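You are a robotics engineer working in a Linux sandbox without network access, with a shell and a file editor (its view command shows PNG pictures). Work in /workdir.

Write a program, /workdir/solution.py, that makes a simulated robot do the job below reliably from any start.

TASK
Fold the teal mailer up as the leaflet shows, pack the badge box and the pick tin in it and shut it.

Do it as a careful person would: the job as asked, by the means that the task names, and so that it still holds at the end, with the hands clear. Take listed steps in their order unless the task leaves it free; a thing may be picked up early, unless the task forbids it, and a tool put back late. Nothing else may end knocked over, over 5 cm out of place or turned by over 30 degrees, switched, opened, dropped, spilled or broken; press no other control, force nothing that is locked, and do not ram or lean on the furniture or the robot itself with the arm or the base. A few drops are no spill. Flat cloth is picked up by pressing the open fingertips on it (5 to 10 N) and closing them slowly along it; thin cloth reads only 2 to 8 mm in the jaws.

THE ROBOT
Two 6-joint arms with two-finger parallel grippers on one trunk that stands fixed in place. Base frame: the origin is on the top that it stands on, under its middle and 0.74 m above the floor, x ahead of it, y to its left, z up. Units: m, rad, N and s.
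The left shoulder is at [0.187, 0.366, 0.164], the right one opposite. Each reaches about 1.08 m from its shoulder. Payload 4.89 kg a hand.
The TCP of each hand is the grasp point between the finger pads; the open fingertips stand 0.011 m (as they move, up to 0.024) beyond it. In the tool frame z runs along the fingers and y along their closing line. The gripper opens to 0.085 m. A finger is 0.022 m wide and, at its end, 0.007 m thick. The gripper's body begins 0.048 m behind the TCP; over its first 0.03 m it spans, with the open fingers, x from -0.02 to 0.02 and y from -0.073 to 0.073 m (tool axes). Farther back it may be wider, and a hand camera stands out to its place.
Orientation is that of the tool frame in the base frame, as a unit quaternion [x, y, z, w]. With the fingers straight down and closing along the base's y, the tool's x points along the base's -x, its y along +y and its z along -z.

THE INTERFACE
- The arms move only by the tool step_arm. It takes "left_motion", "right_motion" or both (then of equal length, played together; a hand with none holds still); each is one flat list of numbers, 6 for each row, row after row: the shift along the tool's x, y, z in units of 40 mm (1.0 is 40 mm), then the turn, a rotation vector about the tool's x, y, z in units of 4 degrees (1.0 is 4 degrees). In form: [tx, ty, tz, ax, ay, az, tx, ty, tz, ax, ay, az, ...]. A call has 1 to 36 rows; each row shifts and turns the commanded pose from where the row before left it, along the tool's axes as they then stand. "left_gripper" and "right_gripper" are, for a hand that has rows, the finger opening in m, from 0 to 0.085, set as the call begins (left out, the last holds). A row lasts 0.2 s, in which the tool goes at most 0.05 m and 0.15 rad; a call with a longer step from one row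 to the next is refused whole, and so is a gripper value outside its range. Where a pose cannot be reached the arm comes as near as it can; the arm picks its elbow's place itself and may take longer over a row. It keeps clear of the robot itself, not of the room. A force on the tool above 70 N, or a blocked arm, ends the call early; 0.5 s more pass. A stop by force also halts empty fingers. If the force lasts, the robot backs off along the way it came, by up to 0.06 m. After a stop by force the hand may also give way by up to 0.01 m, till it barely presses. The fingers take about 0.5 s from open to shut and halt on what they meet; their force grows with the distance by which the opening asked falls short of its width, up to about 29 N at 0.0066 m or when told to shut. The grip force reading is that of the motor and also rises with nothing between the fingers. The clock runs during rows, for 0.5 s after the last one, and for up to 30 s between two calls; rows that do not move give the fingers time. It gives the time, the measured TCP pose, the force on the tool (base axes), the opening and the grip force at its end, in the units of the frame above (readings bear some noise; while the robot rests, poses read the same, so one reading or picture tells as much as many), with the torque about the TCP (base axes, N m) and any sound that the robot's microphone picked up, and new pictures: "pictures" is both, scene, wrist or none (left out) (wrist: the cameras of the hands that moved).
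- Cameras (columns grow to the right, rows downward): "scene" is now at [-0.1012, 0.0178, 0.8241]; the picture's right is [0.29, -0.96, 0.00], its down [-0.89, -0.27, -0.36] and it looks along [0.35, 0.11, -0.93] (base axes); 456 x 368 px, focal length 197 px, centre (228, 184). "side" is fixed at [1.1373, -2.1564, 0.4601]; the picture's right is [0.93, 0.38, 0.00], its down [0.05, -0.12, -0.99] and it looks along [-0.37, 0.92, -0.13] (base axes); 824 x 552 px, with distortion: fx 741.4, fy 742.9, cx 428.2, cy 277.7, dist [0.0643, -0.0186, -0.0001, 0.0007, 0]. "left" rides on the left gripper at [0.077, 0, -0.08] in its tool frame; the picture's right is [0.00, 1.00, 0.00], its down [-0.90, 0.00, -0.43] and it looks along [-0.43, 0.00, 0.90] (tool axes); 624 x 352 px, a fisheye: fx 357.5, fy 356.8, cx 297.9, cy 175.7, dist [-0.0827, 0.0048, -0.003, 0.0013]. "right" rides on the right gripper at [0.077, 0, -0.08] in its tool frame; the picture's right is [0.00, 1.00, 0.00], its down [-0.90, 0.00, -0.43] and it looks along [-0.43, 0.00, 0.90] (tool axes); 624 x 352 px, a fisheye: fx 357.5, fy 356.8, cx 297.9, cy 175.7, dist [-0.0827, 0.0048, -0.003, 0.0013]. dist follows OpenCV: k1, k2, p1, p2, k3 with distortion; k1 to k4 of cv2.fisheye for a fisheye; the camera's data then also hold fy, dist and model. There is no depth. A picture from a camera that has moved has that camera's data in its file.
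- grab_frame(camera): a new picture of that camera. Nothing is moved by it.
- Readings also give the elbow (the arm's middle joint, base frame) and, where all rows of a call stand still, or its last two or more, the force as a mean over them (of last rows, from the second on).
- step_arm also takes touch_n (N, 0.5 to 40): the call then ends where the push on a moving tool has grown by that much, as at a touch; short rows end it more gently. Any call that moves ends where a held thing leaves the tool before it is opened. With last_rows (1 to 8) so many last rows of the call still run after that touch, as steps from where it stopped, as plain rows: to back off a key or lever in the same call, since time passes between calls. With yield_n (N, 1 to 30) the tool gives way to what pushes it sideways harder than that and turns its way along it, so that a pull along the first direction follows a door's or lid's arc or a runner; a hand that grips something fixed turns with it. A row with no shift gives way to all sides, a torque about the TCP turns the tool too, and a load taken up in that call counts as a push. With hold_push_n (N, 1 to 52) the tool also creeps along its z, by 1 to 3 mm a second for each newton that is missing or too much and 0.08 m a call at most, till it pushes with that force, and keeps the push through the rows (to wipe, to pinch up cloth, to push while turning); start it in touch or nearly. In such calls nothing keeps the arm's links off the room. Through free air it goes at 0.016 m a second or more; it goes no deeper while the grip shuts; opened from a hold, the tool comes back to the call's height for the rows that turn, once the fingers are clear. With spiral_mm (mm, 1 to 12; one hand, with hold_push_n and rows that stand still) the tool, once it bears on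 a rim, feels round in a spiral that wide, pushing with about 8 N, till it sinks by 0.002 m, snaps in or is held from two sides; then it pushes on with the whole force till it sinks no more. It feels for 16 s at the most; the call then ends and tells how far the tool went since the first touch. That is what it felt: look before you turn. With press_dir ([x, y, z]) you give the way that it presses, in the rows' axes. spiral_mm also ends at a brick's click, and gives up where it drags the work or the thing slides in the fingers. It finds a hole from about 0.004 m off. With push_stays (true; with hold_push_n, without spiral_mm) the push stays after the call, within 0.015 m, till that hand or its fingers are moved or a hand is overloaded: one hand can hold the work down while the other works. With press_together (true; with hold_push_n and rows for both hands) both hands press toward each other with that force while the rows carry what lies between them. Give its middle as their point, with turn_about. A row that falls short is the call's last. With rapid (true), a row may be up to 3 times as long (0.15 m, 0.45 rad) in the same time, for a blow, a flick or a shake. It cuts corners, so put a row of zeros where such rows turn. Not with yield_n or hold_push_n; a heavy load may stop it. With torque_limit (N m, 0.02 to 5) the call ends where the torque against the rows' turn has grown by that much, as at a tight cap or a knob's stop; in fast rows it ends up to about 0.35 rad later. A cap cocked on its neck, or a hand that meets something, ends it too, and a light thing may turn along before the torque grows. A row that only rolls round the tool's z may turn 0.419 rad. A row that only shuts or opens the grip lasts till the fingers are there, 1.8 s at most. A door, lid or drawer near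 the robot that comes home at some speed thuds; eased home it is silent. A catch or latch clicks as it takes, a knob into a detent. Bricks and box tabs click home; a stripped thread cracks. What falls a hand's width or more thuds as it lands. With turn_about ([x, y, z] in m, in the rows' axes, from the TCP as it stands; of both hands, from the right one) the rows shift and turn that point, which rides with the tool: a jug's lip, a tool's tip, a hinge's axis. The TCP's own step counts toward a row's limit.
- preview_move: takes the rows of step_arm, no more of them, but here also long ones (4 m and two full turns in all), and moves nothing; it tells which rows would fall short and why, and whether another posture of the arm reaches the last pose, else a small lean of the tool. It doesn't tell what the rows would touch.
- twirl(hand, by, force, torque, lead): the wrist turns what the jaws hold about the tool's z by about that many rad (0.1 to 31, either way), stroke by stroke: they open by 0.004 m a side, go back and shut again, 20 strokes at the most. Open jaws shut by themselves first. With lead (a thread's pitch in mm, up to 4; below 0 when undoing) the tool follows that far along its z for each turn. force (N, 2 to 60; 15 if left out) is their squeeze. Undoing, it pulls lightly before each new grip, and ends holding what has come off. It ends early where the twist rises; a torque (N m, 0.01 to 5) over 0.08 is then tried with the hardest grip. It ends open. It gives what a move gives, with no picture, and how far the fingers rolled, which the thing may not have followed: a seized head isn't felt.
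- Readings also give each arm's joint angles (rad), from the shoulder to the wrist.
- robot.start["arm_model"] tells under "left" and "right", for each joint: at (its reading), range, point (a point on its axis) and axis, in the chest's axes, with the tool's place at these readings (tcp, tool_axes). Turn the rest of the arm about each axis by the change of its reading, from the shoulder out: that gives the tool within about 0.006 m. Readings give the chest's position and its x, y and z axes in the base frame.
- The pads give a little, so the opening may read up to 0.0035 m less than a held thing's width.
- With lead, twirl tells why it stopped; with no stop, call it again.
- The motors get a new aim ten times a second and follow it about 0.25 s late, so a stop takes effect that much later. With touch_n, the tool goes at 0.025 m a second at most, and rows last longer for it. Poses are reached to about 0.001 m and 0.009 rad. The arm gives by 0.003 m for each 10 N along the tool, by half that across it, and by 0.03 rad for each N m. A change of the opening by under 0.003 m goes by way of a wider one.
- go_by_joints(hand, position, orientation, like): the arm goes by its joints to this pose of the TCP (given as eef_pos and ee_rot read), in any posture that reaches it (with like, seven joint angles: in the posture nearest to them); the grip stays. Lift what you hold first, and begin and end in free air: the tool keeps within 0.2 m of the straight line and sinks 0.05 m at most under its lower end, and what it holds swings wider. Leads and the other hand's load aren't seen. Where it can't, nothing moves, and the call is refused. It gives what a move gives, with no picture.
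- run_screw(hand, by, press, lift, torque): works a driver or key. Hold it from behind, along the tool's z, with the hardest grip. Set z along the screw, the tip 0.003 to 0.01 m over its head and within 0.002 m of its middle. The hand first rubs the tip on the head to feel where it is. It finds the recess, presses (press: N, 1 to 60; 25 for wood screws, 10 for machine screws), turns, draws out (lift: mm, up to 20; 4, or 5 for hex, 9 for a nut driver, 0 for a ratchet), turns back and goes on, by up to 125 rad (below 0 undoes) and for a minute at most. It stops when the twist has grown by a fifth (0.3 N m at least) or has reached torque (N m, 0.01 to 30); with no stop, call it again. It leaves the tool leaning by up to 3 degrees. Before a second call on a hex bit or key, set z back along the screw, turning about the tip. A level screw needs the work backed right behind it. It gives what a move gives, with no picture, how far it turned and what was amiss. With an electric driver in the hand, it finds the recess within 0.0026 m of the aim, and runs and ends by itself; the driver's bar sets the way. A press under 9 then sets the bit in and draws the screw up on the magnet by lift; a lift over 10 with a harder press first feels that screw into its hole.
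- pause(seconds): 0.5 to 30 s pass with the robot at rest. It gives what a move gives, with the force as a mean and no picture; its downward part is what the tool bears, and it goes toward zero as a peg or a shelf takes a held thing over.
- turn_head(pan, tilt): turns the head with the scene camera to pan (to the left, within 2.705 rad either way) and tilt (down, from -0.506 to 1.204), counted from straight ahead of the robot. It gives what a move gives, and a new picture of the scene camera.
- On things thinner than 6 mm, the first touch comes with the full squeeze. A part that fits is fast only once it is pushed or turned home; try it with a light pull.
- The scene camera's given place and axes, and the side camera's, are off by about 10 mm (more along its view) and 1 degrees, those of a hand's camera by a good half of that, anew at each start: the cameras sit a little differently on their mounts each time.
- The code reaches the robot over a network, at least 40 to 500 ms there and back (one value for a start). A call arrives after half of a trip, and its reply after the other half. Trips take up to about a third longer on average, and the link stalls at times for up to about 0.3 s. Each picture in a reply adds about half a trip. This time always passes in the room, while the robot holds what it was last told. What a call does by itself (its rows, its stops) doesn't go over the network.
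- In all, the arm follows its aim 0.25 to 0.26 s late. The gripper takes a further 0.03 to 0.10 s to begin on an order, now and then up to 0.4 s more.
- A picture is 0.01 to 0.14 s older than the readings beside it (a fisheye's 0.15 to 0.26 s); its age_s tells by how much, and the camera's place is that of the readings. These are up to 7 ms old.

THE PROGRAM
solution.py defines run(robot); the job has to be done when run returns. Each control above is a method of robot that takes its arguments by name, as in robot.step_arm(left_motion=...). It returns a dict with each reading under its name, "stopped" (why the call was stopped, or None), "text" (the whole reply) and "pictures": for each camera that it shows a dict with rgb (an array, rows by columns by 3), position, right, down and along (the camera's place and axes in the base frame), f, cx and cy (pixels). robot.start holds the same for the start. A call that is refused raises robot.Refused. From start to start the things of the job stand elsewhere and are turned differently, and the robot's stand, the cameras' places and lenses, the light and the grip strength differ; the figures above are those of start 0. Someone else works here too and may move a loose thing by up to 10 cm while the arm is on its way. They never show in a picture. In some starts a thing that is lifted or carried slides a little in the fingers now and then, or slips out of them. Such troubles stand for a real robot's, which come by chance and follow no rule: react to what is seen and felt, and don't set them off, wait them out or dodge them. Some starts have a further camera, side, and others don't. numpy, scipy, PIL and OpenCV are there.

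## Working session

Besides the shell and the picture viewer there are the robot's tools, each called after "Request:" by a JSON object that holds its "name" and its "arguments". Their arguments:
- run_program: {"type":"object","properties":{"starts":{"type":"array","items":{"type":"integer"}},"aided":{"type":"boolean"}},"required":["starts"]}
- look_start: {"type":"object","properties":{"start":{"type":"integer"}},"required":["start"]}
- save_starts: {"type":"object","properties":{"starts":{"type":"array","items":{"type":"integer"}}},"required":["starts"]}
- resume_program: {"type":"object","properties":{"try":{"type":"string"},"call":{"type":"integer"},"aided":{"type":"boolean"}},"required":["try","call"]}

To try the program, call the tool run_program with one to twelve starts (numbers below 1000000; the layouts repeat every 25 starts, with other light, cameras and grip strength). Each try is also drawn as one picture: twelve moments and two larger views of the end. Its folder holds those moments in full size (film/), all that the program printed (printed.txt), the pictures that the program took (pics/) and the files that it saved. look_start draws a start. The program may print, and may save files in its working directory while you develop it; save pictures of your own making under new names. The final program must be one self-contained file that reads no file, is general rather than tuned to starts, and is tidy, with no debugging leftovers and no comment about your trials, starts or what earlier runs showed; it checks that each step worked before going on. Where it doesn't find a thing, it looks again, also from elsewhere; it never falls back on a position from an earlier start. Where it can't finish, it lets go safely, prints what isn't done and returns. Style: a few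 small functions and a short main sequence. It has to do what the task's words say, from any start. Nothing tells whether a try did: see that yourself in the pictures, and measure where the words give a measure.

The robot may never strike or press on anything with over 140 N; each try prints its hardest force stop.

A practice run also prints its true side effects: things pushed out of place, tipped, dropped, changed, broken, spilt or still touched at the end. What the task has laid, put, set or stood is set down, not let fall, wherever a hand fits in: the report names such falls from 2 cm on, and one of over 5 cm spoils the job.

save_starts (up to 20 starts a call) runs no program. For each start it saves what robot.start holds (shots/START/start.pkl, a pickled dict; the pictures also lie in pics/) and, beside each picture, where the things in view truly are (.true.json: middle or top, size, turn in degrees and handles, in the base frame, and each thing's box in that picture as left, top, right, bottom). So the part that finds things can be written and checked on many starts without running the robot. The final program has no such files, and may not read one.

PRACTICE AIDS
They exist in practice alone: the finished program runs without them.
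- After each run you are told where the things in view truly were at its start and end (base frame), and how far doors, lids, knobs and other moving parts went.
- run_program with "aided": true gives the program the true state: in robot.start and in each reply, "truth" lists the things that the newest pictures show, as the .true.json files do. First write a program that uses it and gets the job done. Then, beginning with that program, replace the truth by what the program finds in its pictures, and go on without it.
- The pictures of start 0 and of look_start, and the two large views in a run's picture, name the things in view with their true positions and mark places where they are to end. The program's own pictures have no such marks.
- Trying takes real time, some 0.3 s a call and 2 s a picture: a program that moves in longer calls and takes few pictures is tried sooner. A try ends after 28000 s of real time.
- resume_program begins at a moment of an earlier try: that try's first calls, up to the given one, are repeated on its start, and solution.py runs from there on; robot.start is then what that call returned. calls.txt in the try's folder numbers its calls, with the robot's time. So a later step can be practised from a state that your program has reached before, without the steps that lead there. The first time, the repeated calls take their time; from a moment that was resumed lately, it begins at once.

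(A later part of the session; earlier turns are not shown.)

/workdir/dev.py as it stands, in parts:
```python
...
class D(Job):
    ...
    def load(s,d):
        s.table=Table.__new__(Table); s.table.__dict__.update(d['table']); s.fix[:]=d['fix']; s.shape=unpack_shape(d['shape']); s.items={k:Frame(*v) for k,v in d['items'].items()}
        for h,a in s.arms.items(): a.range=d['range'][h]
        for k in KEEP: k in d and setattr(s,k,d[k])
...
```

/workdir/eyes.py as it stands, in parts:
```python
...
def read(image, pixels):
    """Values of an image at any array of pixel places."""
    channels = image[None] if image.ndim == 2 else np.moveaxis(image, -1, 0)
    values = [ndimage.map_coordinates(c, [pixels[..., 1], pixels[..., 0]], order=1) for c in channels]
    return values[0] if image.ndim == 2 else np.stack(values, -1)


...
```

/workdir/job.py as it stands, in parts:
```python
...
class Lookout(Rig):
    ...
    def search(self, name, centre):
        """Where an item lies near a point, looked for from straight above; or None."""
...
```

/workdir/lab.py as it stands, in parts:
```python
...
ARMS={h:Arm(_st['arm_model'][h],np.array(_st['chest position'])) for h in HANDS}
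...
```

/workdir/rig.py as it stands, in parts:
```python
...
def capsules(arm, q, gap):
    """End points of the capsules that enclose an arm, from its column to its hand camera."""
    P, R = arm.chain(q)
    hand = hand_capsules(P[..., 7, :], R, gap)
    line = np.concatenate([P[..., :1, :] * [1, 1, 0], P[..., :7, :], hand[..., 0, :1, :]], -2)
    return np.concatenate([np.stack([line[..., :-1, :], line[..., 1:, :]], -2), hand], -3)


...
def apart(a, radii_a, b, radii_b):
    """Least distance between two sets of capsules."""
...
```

```bash
cd /workdir; export OMP_NUM_THREADS=1 OPENBLAS_NUM_THREADS=1; cat > tmp/pr.py <<'E'
exec(open('/workdir/lab.py').read())
import re,collections
PR=pickle.load(open('/workdir/runs/078_start9/probes.pkl','rb')); A=ARMS['right']
for p in PR:
    m=re.search(r'\(row (\d+): ([^;]*);',p['text']); p['row']=int(m.group(1))-1 if m else None; p['why']=m.group(2) if m else p['text'][:40]
E
python - <<'E'
exec(open('/workdir/tmp/pr.py').read())
print(collections.Counter((p['kind'],p['why']) for p in PR))
T=collections.defaultdict(list)
for p in PR:
    k=p['row'] if p['row'] is not None else len(p['W'])-1
    L=capsules(A,p['W'][k],p['gap']); Lo=capsules(ARMS['left'],p['ql'],p['gap'])
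    if p['kind']==0: c=[(apart(L[a:a+1],LINK_RADII[a:a+1],L[b:b+1],LINK_RADII[b:b+1]),a,b) for a in range(6,13) for b in range(3)]
    if p['kind']==1: c=[(apart(L[a:a+1],LINK_RADII[a:a+1],POST[b:b+1],POST_RADII[b:b+1]),a,b) for a in range(2,13) for b in range(4)]
    if p['kind']==2: c=[(apart(L[a:a+1],LINK_RADII[a:a+1],Lo[b:b+1],LINK_RADII[b:b+1]),a,b) for a in range(2,13) for b in range(13)]
    d,a,b=min(c); T[p['kind'],*(sorted((a,b)) if p['kind']==2 else (a,b))].append(f"{d*1000:.0f}"+('' if p['row'] is not None else '*')+('o' if p['gap'] else ''))
for k in sorted(T): print(k,' '.join(sorted(T[k],key=lambda s:-int(s.strip('*o')))))
E
```

```text
Counter({(2, 'the arm would meet the other arm'): 146, (0, "the arm would meet the robot's body"): 123, (1, 'every row is in reach'): 83, (2, 'every row is in reach'): 54, (1, "the arm would meet the robot's body"): 16, (1, 'the arm would meet the other arm'): 1})
(0, 8, 1) 35 32o 32o 29o 28 28 27 26
(0, 9, 0) 14
(0, 9, 1) 32o 31o 31o 29o 29o 28o 27o 26o 26o 26o 26o 25 24 23 23o 22 22o 22o 20 20 20o 20o 20o 20o 19 18 18 18 16o 15o 14 11 11o
(0, 10, 0) 16 13o 13o 4o
(0, 10, 1) 24 24 24o 23 23 23o 23o 22 21o 21o 20o 19o 16o 14o 12o 11o 10o 5 -1o -2o
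(0, 10, 2) 16
(0, 11, 0) 19o 18 17 12o
(0, 11, 1) 31o 28o 28o 25 24 24o 22o 20 18o 18o 17 17o 15o 14o 4o 0o
(0, 12, 0) 14
(0, 12, 1) 17o 16o 14 13 12 11 11 10o 10o 9 9o 8 7 7 7o 7o 7o 7o 6 6 6o 6o 6o 5 5 4 4 4o 4o 2 -0 -1 -2 -3o
(0, 12, 2) 13
(1, 3, 1) -7* -7* -7* -9*o -18 -22*
(1, 5, 0) -9* -10* -11*o -22*o -22*o -24*o -29*o
(1, 5, 1) 33o -1* -4* -6*o -9* -11*o -12 -12*o -14*o -15 -17 -18* -19 -28*o -28o
(1, 6, 0) -2* -6*o -23*o -25*o
(1, 6, 1) -2*o -3* -4* -5* -6* -9* -10*o -11*o -12* -15*o -21*o -22*o -25*o -26*
(1, 7, 0) -11* -16*o
(1, 7, 1) -26*o
(1, 8, 0) -1*o -10*o -21* -23* -42o
(1, 8, 1) -13* -21*o -24*o
(1, 9, 0) -1*o -6* -10*o -11* -13* -14*o -27 -29* -41
(1, 9, 1) -23* -26*o
(1, 9, 2) -4* -4o -8* -17*
(1, 10, 0) -1*o -24*o -26*o
(1, 10, 2) -1*o -8 -14o -16*o
(1, 11, 0) -0* -10*o -17o -23*o
(1, 11, 1) -0* -10*o
(1, 11, 2) -14* -15* -26*o
(1, 12, 0) -1*o -4*o -5*o -12* -13* -13* -23* -24 -59
(1, 12, 1) -27 -27*o -29*
(2, 2, 5) 20o
(2, 2, 6) 14o
(2, 2, 12) 31o 27o
(2, 3, 5) -4o
(2, 3, 6) 24 19 16o 9 -8
(2, 3, 10) 11o
(2, 3, 12) 13 -6o
(2, 4, 4) 7o 4o
(2, 4, 5) 24o 11o 7o -1o -6o -7o
(2, 4, 6) 9o 7 -0 -1o -1*o -7 -7 -11
(2, 4, 7) -12 -12o
(2, 4, 9) 18o 2o 2o -1o -2o -3o -6o
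(2, 4, 10) -19
(2, 4, 11) 2o
(2, 4, 12) 1o -12 -17
(2, 5, 5) 22o 19o 18 17o 16o 15o 15o 14 10 7o 7o 6o 6o 5 5 3 1 -0 -8o
(2, 5, 6) 25 17 13 9 7 4 3 -0 -2*o -3o -6o -6o -13* -20*o
(2, 5, 7) 4 2 1 1o -1 -2o -3* -7 -8o -15 -18*o
(2, 5, 8) 12o
(2, 5, 9) 9 9o 0o
(2, 5, 10) 10o 6o 5o -0o -0*o -4*o -10*o -11o -14o -15o
(2, 5, 11) 10o 1 -1o -4o
(2, 5, 12) 10 3 -2 -3 -5 -7o -8 -13 -13*
(2, 6, 6) 13 -2o -2* -4* -5o -5* -11o -11o -18o -20 -21o -23 -26
(2, 6, 7) -2* -2* -2 -11* -18 -19 -21o -26 -28
(2, 6, 9) -1o -3o -7 -7*o
(2, 6, 10) 2o -2 -2*o -5o -11o -11*o -13o -14o -17 -17o -18o
(2, 6, 11) 4 -1o -2o
(2, 6, 12) -1* -8 -10 -14* -18 -19 -22 -22
(2, 7, 8) -3*o -26*o
(2, 7, 9) -3* -4* -17*
(2, 7, 10) -11*
(2, 7, 12) -7* -12* -22 -45
(2, 8, 9) -2*o -9* -19*o
(2, 8, 11) -27*
(2, 8, 12) -18* -27* -28*
(2, 9, 9) -6* -26*o
(2, 9, 10) -1*o -6o -18*o
(2, 9, 11) -21* -23*o
(2, 9, 12) -6* -12* -15* -22*o
(2, 10, 12) -5*o -9*
(2, 11, 11) 4o
(2, 11, 12) -24*
(2, 12, 12) -1* -2* -7*o -8 -15* -21*
```

```bash
cd /workdir; ls; wc -l kin.py rig.py model.py moves.py eyes.py table.py plan.py job.py dev.py lab.py mock.py; cat kin.py rig.py
```

```text
dev.py
ed.py
eyes.py
job.py
kin.py
lab.py
layouts.py
lib0.py
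mock.py
model.py
moves.py
pics
plan.py
rect.py
rig.py
rp.py
runs
sheet.py
shots
solution.py
start0
table.py
tmp
tops.py
vt.py
   53 kin.py
  273 rig.py
   79 model.py
  435 moves.py
  189 eyes.py
  117 table.py
  125 plan.py
  292 job.py
  119 dev.py
   31 lab.py
   69 mock.py
 1782 total
import numpy as np
from scipy.spatial.transform import Rotation
UP = np.array([0.0, 0.0, 1.0])
def unit(v):
    v = np.asarray(v, float)
    return v / np.linalg.norm(v, axis=-1, keepdims=True)
def dot(a, b):
    return (a * b).sum(-1)
class Arm:
    def __init__(self, model, chest):
        p = np.array(model["point"]) + chest
        axis = np.array(model["axis"])
        self.base = p[0]
        self.flip = np.array([1.0, axis[0][2], 1.0])
        across = unit(axis[1]) * self.flip[1]
        flat = lambda v: np.linalg.norm(v - across * (v @ across))
        self.upper, self.fore = flat(p[3] - p[1]), flat(p[4] - p[3])
        self.offset = (p[5] - p[0]) @ across
        self.link = (p[6] - p[5]) @ unit(axis[5]) * -self.flip[1]
        self.tool = (model["tcp"] + chest - p[5]) @ np.array(model["tool_axes"])[2]
        self.range = np.array(model["range"])[[0, 1, 3, 4, 5, 6]]
        self.widest_pan = np.abs(self.range[0]).min()
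    def joints(self, p, R):
        x, z = R[..., 0] * self.flip, R[..., 2] * self.flip
        w = (p - self.base) * self.flip - self.tool * z
        with np.errstate(invalid="ignore"):
            pan = np.arctan2(w[..., 1], w[..., 0]) - np.arcsin(self.offset / np.hypot(w[..., 0], w[..., 1]))
            f = np.stack([np.cos(pan), np.sin(pan), 0 * pan], -1)
            n = np.cross(UP, f)
            u = unit(np.cross(z, n))
            a, b = dot(w - self.link * u, f), (w - self.link * u)[..., 2]
            elbow = np.arccos((a * a + b * b - self.upper ** 2 - self.fore ** 2) / (2 * self.upper * self.fore))
        lift = np.arctan2(a, b) - np.arctan2(self.fore * np.sin(elbow), self.upper + self.fore * np.cos(elbow))
        pitch = np.arctan2(-u[..., 2], dot(u, f))
        roll = np.arctan2(-dot(x, np.cross(z, u)), -dot(x, u))
        return np.stack([pan, lift, elbow, lift + elbow - pitch, np.arccos(dot(z, n)), roll], -1)
    def chain(self, q):
        c = lambda a: np.cos(a)[..., None]
        s = lambda a: np.sin(a)[..., None]
        pan, lift, elbow, wrist, swing, roll = np.moveaxis(q, -1, 0)
        f = np.stack([np.cos(pan), np.sin(pan), 0 * pan], -1)
        n = np.cross(UP, f)
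        pitch = lift + elbow - wrist
        u = f * c(pitch) - UP * s(pitch)
        z = -(f * s(pitch) + UP * c(pitch)) * s(swing) + n * c(swing)
        x = -u * c(roll) - np.cross(z, u) * s(roll)
        e = self.upper * (f * s(lift) + UP * c(lift))
        w1 = e + self.fore * (f * s(lift + elbow) + UP * c(lift + elbow))
        w2 = w1 + self.offset * n
        w3 = w2 + self.link * u
        pts = np.stack([0 * n, self.offset * n, e + self.offset * n, e, w1, w2, w3, w3 + self.tool * z], -2)
        x, z = x * self.flip, z * self.flip
        return self.base + pts * self.flip, np.stack([x, np.cross(z, x), z], -1)
HANDS = ("left", "right")
LINK_RADII = np.array([70, 65, 58, 63, 48, 51, 51, 45, 40, 20, 12, 12, 25]) / 1000
BULKY = [4, 5, 6, 7, 8, 12]
POST = np.array([[[0, 0, 0], [0, 0, 0.22]], [[0, 0, 0.22], [-0.1, 0, 0.8]],
                 [[0, 0, 0.08], [0.05, 0, 0.08]], [[-0.1, 0, 0.78], [-0.1, 0, 0.84]]], float)
POST_RADII = np.array([0.045, 0.032, 0.032, 0.11])
JOINT_PACE = np.array([3.0, 3.0, 2.5, 1.5, 1.2, 1.0])
JOINT_SPREAD = np.array([0.4, 0.25, 0.3, 0.4, 0.2, 0.6])
GIVE, OPEN = 0.0003, 0.085
WAITING_PANS = np.radians([-70, -140, -25, 5])


class Stuck(Exception):
    """A step cannot be carried out as planned."""


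def opposite(hand):
    return HANDS[hand == "left"]


def reach(gap):
    """How far the fingertips stand beyond the TCP at an opening."""
    return np.sqrt(0.0575 ** 2 - (gap / 2 - 0.0055) ** 2) - 0.033


def hand_capsules(p, R, gap):
    """End points of the capsules that enclose the gripper's body, knuckles, fingers and camera."""
    shut = np.array([[(0, 0, -160), (0, 0, -90)], [(0, -43, -68), (0, 43, -68)], [(0, -2, 5), (0, -43, -60)],
                     [(0, 2, 5), (0, 43, -60)], [(30, 0, -120), (80, 0, -95)]]) / 1000
    spread = np.multiply.outer([[0, 0], [-0.14, 0.14], [-0.5, -0.14], [0.5, 0.14], [0, 0]], (0, 1, 0))
    return p[..., None, None, :] + np.einsum("...ij,...cej->...cei", R, shut + np.multiply.outer(gap, spread))


def capsules(arm, q, gap):
    """End points of the capsules that enclose an arm, from its column to its hand camera."""
    P, R = arm.chain(q)
    hand = hand_capsules(P[..., 7, :], R, gap)
    line = np.concatenate([P[..., :1, :] * [1, 1, 0], P[..., :7, :], hand[..., 0, :1, :]], -2)
    return np.concatenate([np.stack([line[..., :-1, :], line[..., 1:, :]], -2), hand], -3)


def clear_of(links, radii, points):
    """Least distance between a set of capsules and a cloud of points."""
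    ends = np.nan_to_num(links).reshape(-1, 3)
    points = points[((points > ends.min(0) - 0.11) & (points < ends.max(0) + 0.11)).all(1)]
    if not len(points):
        return np.ones(links.shape[:-3])
    a, d = links[..., 0, :], links[..., 1, :] - links[..., 0, :]
    along, dd = d @ points.T - dot(d, a)[..., None], dot(d, d)[..., None]
    t = np.clip(along / dd, 0, 1)
    square = dot(points, points) - 2 * a @ points.T + dot(a, a)[..., None] - 2 * t * along + t * t * dd
    return (np.sqrt(np.abs(square.min(-1))) - radii).min(-1)


def apart(a, radii_a, b, radii_b):
    """Least distance between two sets of capsules."""
    p, q = a[..., :, None, 0, :], b[..., None, :, 0, :]
    d, e, r = a[..., :, None, 1, :] - p, b[..., None, :, 1, :] - q, p - q
    dd, ee, de, dr, er = dot(d, d), dot(e, e) + 1e-12, dot(d, e), dot(d, r), dot(e, r)
    s = np.clip((de * er - ee * dr) / (dd * ee - de * de + 1e-12), 0, 1)
    t = np.clip((de * s + er) / ee, 0, 1)
    s = np.clip((de * t - dr) / dd, 0, 1)
    between = np.linalg.norm(r + s[..., None] * d - t[..., None] * e, axis=-1)
    return (between - radii_a[:, None] - radii_b).min((-2, -1))


def waiting(arm):
    """Postures in which an arm is drawn up out of the way."""
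    pans = np.clip(WAITING_PANS, arm.range[0, 0] + 0.1, arm.range[0, 1] - 0.1)
    return np.array([[pan, *np.radians([-12, 75, 63, 90, 0])] for pan in dict.fromkeys(pans)])


def posed(arm, q):
    points, R = arm.chain(q)
    return points[-1], R


def idle(arm, links):
    """The first waiting pose that leaves another arm's postures enough room, and that room."""
    q = waiting(arm)
    room = apart(capsules(arm, q, OPEN)[:, None], LINK_RADII, links[None, :, 2:], LINK_RADII[2:]).min(1)
    best = np.minimum(room, 0.04).argmax()
    return room[best], posed(arm, q[best])


def freedom(arm, q, links):
    """Room left to the joint limits, the head post and the arm's own lower links, in metres."""
    limits = (np.minimum(q - arm.range[:, 0], arm.range[:, 1] - q).min(-1) - 0.04) * 0.2
    bent = (np.sin(q[..., 4]) - 0.3) * 0.2
    post = apart(links[..., 2:, :, :], LINK_RADII[2:], POST, POST_RADII)
    own = apart(links[..., 6:, :, :], LINK_RADII[6:], links[..., :3, :, :], LINK_RADII[:3])
    return np.nan_to_num(np.min([limits, bent, post, own], 0), nan=-1.0)


class Rig:
    """Both arms: keeps the commanded poses, plans free moves and sends rows."""

    def __init__(self, robot):
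        self.robot, self.last = robot, robot.start
        model, chest = robot.start["arm_model"], np.array(robot.start["chest position"])
        self.arms = {h: Arm(model[h], chest) for h in HANDS}
        self.gap = {h: min(max(robot.start[h + "_finger_gap"], 0.0), OPEN) for h in HANDS}
        self.aim = {h: self.pose(h) for h in HANDS}
        self.things, self.laden, self.clicks = np.zeros((0, 3)), None, 0
        self.random = np.random.default_rng(0)

    def pose(self, hand):
        return np.array(self.last[hand + "_eef_pos"]), Rotation.from_quat(self.last[hand + "_ee_rot"]).as_matrix()

    def force(self, hand):
        return np.array(self.last[hand + "_force"])

    def links(self, hand):
        arm = self.arms[hand]
        return capsules(arm, arm.joints(*self.aim[hand]), self.gap[hand])

    def drawn_up(self, hand):
        return capsules(self.arms[hand], waiting(self.arms[hand])[0], OPEN)

    def pause(self, seconds):
        self.last = self.robot.pause(seconds=seconds)

    def fence(self, points):
        """Limit the arms' pan so that their shoulders do not swing into tall things."""
        for hand, arm in self.arms.items():
            q = np.tile(arm.joints(*self.aim[hand]), (701, 1))
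            q[:, 0] += np.arange(-350, 351) * 0.015
            room = clear_of(capsules(arm, q, 0)[:, 1:2], LINK_RADII[1:2], points)
            free, _ = ndimage.label((room >= min(0.002, room[350] - 0.002)) & (abs(q[:, 0]) < arm.widest_pan))
            arm.range[0] = np.clip(q[free == free[350], 0][[0, -1]] + [-0.08, 0.08], -arm.widest_pan, arm.widest_pan)

    def rows(self, hand, way, step, turn):
        p, R = self.aim[hand]
        rows = []
        for q, Q in way:
            twist = Rotation.from_matrix(R.T @ Q).as_rotvec()
            n = max(1, int(np.ceil(max(np.linalg.norm(q - p) / step, np.linalg.norm(twist) / turn))))
            shift, spin = (q - p) / n, Rotation.from_rotvec(twist / n).as_matrix()
            for _ in range(n):
                row = np.r_[R.T @ shift / 0.04, twist / n / np.radians(4)]
                p, R = p + shift, R @ spin
                rows.append((row, (p, R)))
        return rows

    def follow(self, hand, way, gap=None, step=0.045, turn=0.14, **options):
        """Lead the TCP through poses. Returns why it was stopped, or None."""
        if gap is not None:
            self.gap[hand] = float(gap)
        rows = self.rows(hand, way, step, turn)
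        for i in range(0, len(rows), 36):
            part = rows[i:i + 36]
            motion = {hand + "_motion": [float(v) for row, _ in part for v in row], hand + "_gripper": self.gap[hand]}
            self.last = self.robot.step_arm(**motion, **options)
            self.clicks += self.last["text"].partition("heard:")[2].partition("\n")[0].count("click")
            self.aim[hand] = part[-1][1]
            missed = np.linalg.norm(self.pose(hand)[0] - GIVE * self.force(hand) - self.aim[hand][0]) > 0.02
            if "hold_push_n" in options:
                p, R = self.pose(hand)
                self.aim[hand], missed = (p - GIVE * self.force(hand), R), False
            if self.last["stopped"] or missed:
                self.aim[hand] = self.pose(hand)
                return self.last["stopped"] or "fell short"
        return None

    def wait(self, hand, rows=2, gap=None, **options):
        return self.follow(hand, [self.aim[hand]] * rows, gap, **options)

    def settle(self, hand, within=0.0008):
        """In free air, take out the difference between the commanded and the measured pose."""
        goal = self.aim[hand]
        for _ in range(2):
            p, R = self.pose(hand)
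            if np.linalg.norm(p - goal[0]) < within and np.abs(R - goal[1]).max() < 0.012:
                return
            self.aim[hand] = p, R
            self.follow(hand, [goal])

    def room(self, hand, q, gap, others):
        """Room around the arm, in metres, for each posture in q."""
        arm = self.arms[hand]
        links = capsules(arm, q, gap)
        room = np.minimum(freedom(arm, q, links), apart(links[:, 2:], LINK_RADII[2:], others, LINK_RADII))
        room = np.minimum(room, (links[:, 4:, :, 2].min(-1) - LINK_RADII[4:]).min(-1))
        room = np.minimum(room, clear_of(links[:, 2:], LINK_RADII[2:] + 0.005, self.things))
        if hand == self.laden:
            tips = links[:, 10:12, 0]
            room = np.minimum(room, clear_of((0.6 * tips + 0.4 * tips[:, ::-1])[:, None], 0.045, self.things))
        return np.nan_to_num(room, nan=-1.0)

    def route(self, hand, poses, gap, others):
        """Postures of a clear way between two poses, found by growing a tree of ways from each; or None."""
        arm = self.arms[hand]
        ends = np.array([arm.joints(*pose) for pose in poses])
        tight = self.room(hand, ends, gap, others)
        if not np.isfinite(ends).all() or tight[1] < -0.012:
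            return None
        length = lambda a, b: np.linalg.norm((b - a) * JOINT_PACE, axis=-1)
        line = lambda a, b: np.linspace(a, b, int(length(a, b) / 0.07) + 2)[1:]

        def clear(a, b):
            q = line(a, b)
            need = np.minimum(0.02, (tight + 0.02 * length(q[:, None], ends)).min(1) - 0.003)
            return all((self.room(hand, q[i::6], gap, others) >= need[i::6]).all() for i in range(min(6, len(q))))

        trees, lifts = [[[q]] for q in ends], (0, 0.05, 0.11, 0.2)
        for i in range(500):
            side, (p, R) = i % 2, poses[i % 2]
            if i < 2 * len(lifts):
                way, q = trees[side][0], arm.joints(p + UP * lifts[i // 2], R)
            else:
                way = trees[side][self.random.integers(len(trees[side]))]
                pull = (ends[1 - side] - way[-1]) * self.random.uniform(0, 0.5)
                q = way[-1] + self.random.uniform(0.1, 1) * (pull + self.random.normal(0, 1, 6) * JOINT_SPREAD)
            if not np.isfinite(q).all() or not clear(way[-1], q):
                continue
            trees[side].append(way + [q])
            rest = min(trees[1 - side], key=lambda other: length(other[-1], q))
            if clear(q, rest[-1]):
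                corners, out = (way + [q] + rest[::-1])[::1 - 2 * side], []
                while len(corners) > 1:
                    skip = next((k for k in range(len(corners) - 1, 1, -1) if clear(corners[0], corners[k])), 1)
                    out.append(line(corners[0], corners[skip]))
                    corners = corners[skip:]
                return np.vstack(out)
        return None

    def sequence(self, stops, at, seen):
        """Moves of one arm at a time that bring both to their last stop, by way of the others if need be."""
        if all(at[hand] == len(stops[hand]) - 1 for hand in HANDS):
            return []
        for back, (hand, other) in itertools.product(range(1, 5), (HANDS, HANDS[::-1])):
            then = at | {hand: len(stops[hand]) - back}
            if then[hand] <= at[hand] or then in seen:
                continue
            (start, gap), (goal, new_gap) = stops[hand][at[hand]], stops[hand][then[hand]]
            pose, other_gap = stops[other][at[other]]
            others = capsules(self.arms[other], self.arms[other].joints(*pose), other_gap)
            q = self.route(hand, (start, goal), max(gap, new_gap), others)
            if q is not None:
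                seen.append(then)
                rest = self.sequence(stops, then, seen)
                if rest is not None:
                    return [(hand, q, goal, new_gap)] + rest
        return None

    def travel(self, hand, postures, goal, gap):
        P, R = self.arms[hand].chain(postures)
        way, (p, Q) = [], self.aim[hand]
        for i in range(len(P) - 1):
            if np.linalg.norm(P[i + 1, -1] - p) > 0.045 or np.trace(Q.T @ R[i + 1]) < 1 + 2 * np.cos(0.14):
                p, Q = P[i, -1], R[i]
                way.append((p, Q))
        return self.follow(hand, way + [goal], gap)

    def arrange(self, goals):
        """Bring the hands through free air to their goals, each a pose and an opening; one with none waits aside."""
        for hand, other in (HANDS, HANDS[::-1]):
            if hand not in goals:
                arm, (pose, gap) = self.arms[other], goals[other]
                goals = goals | {hand: (idle(self.arms[hand], capsules(arm, arm.joints(*pose)[None], gap))[1], self.gap[hand])}
        for _ in range(3):
            stops = {}
            for hand, arm in self.arms.items():
                now, goal = (self.aim[hand], self.gap[hand]), goals[hand]
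                there = np.allclose(np.vstack(now[0]), np.vstack(goal[0])) and now[1] == goal[1]
                aside = [(posed(arm, q), now[1]) for q in waiting(arm)[::-1] if q[0] > -2]
                stops[hand] = [now] if there else [now, *aside, goal]
            moves = self.sequence(stops, dict.fromkeys(HANDS, 0), [])
            if moves is not None and not any(self.travel(*move) for move in moves):
                return
            if self.last["stopped"] and self.laden:
                break
        raise Stuck("the arms did not get to their places")
```

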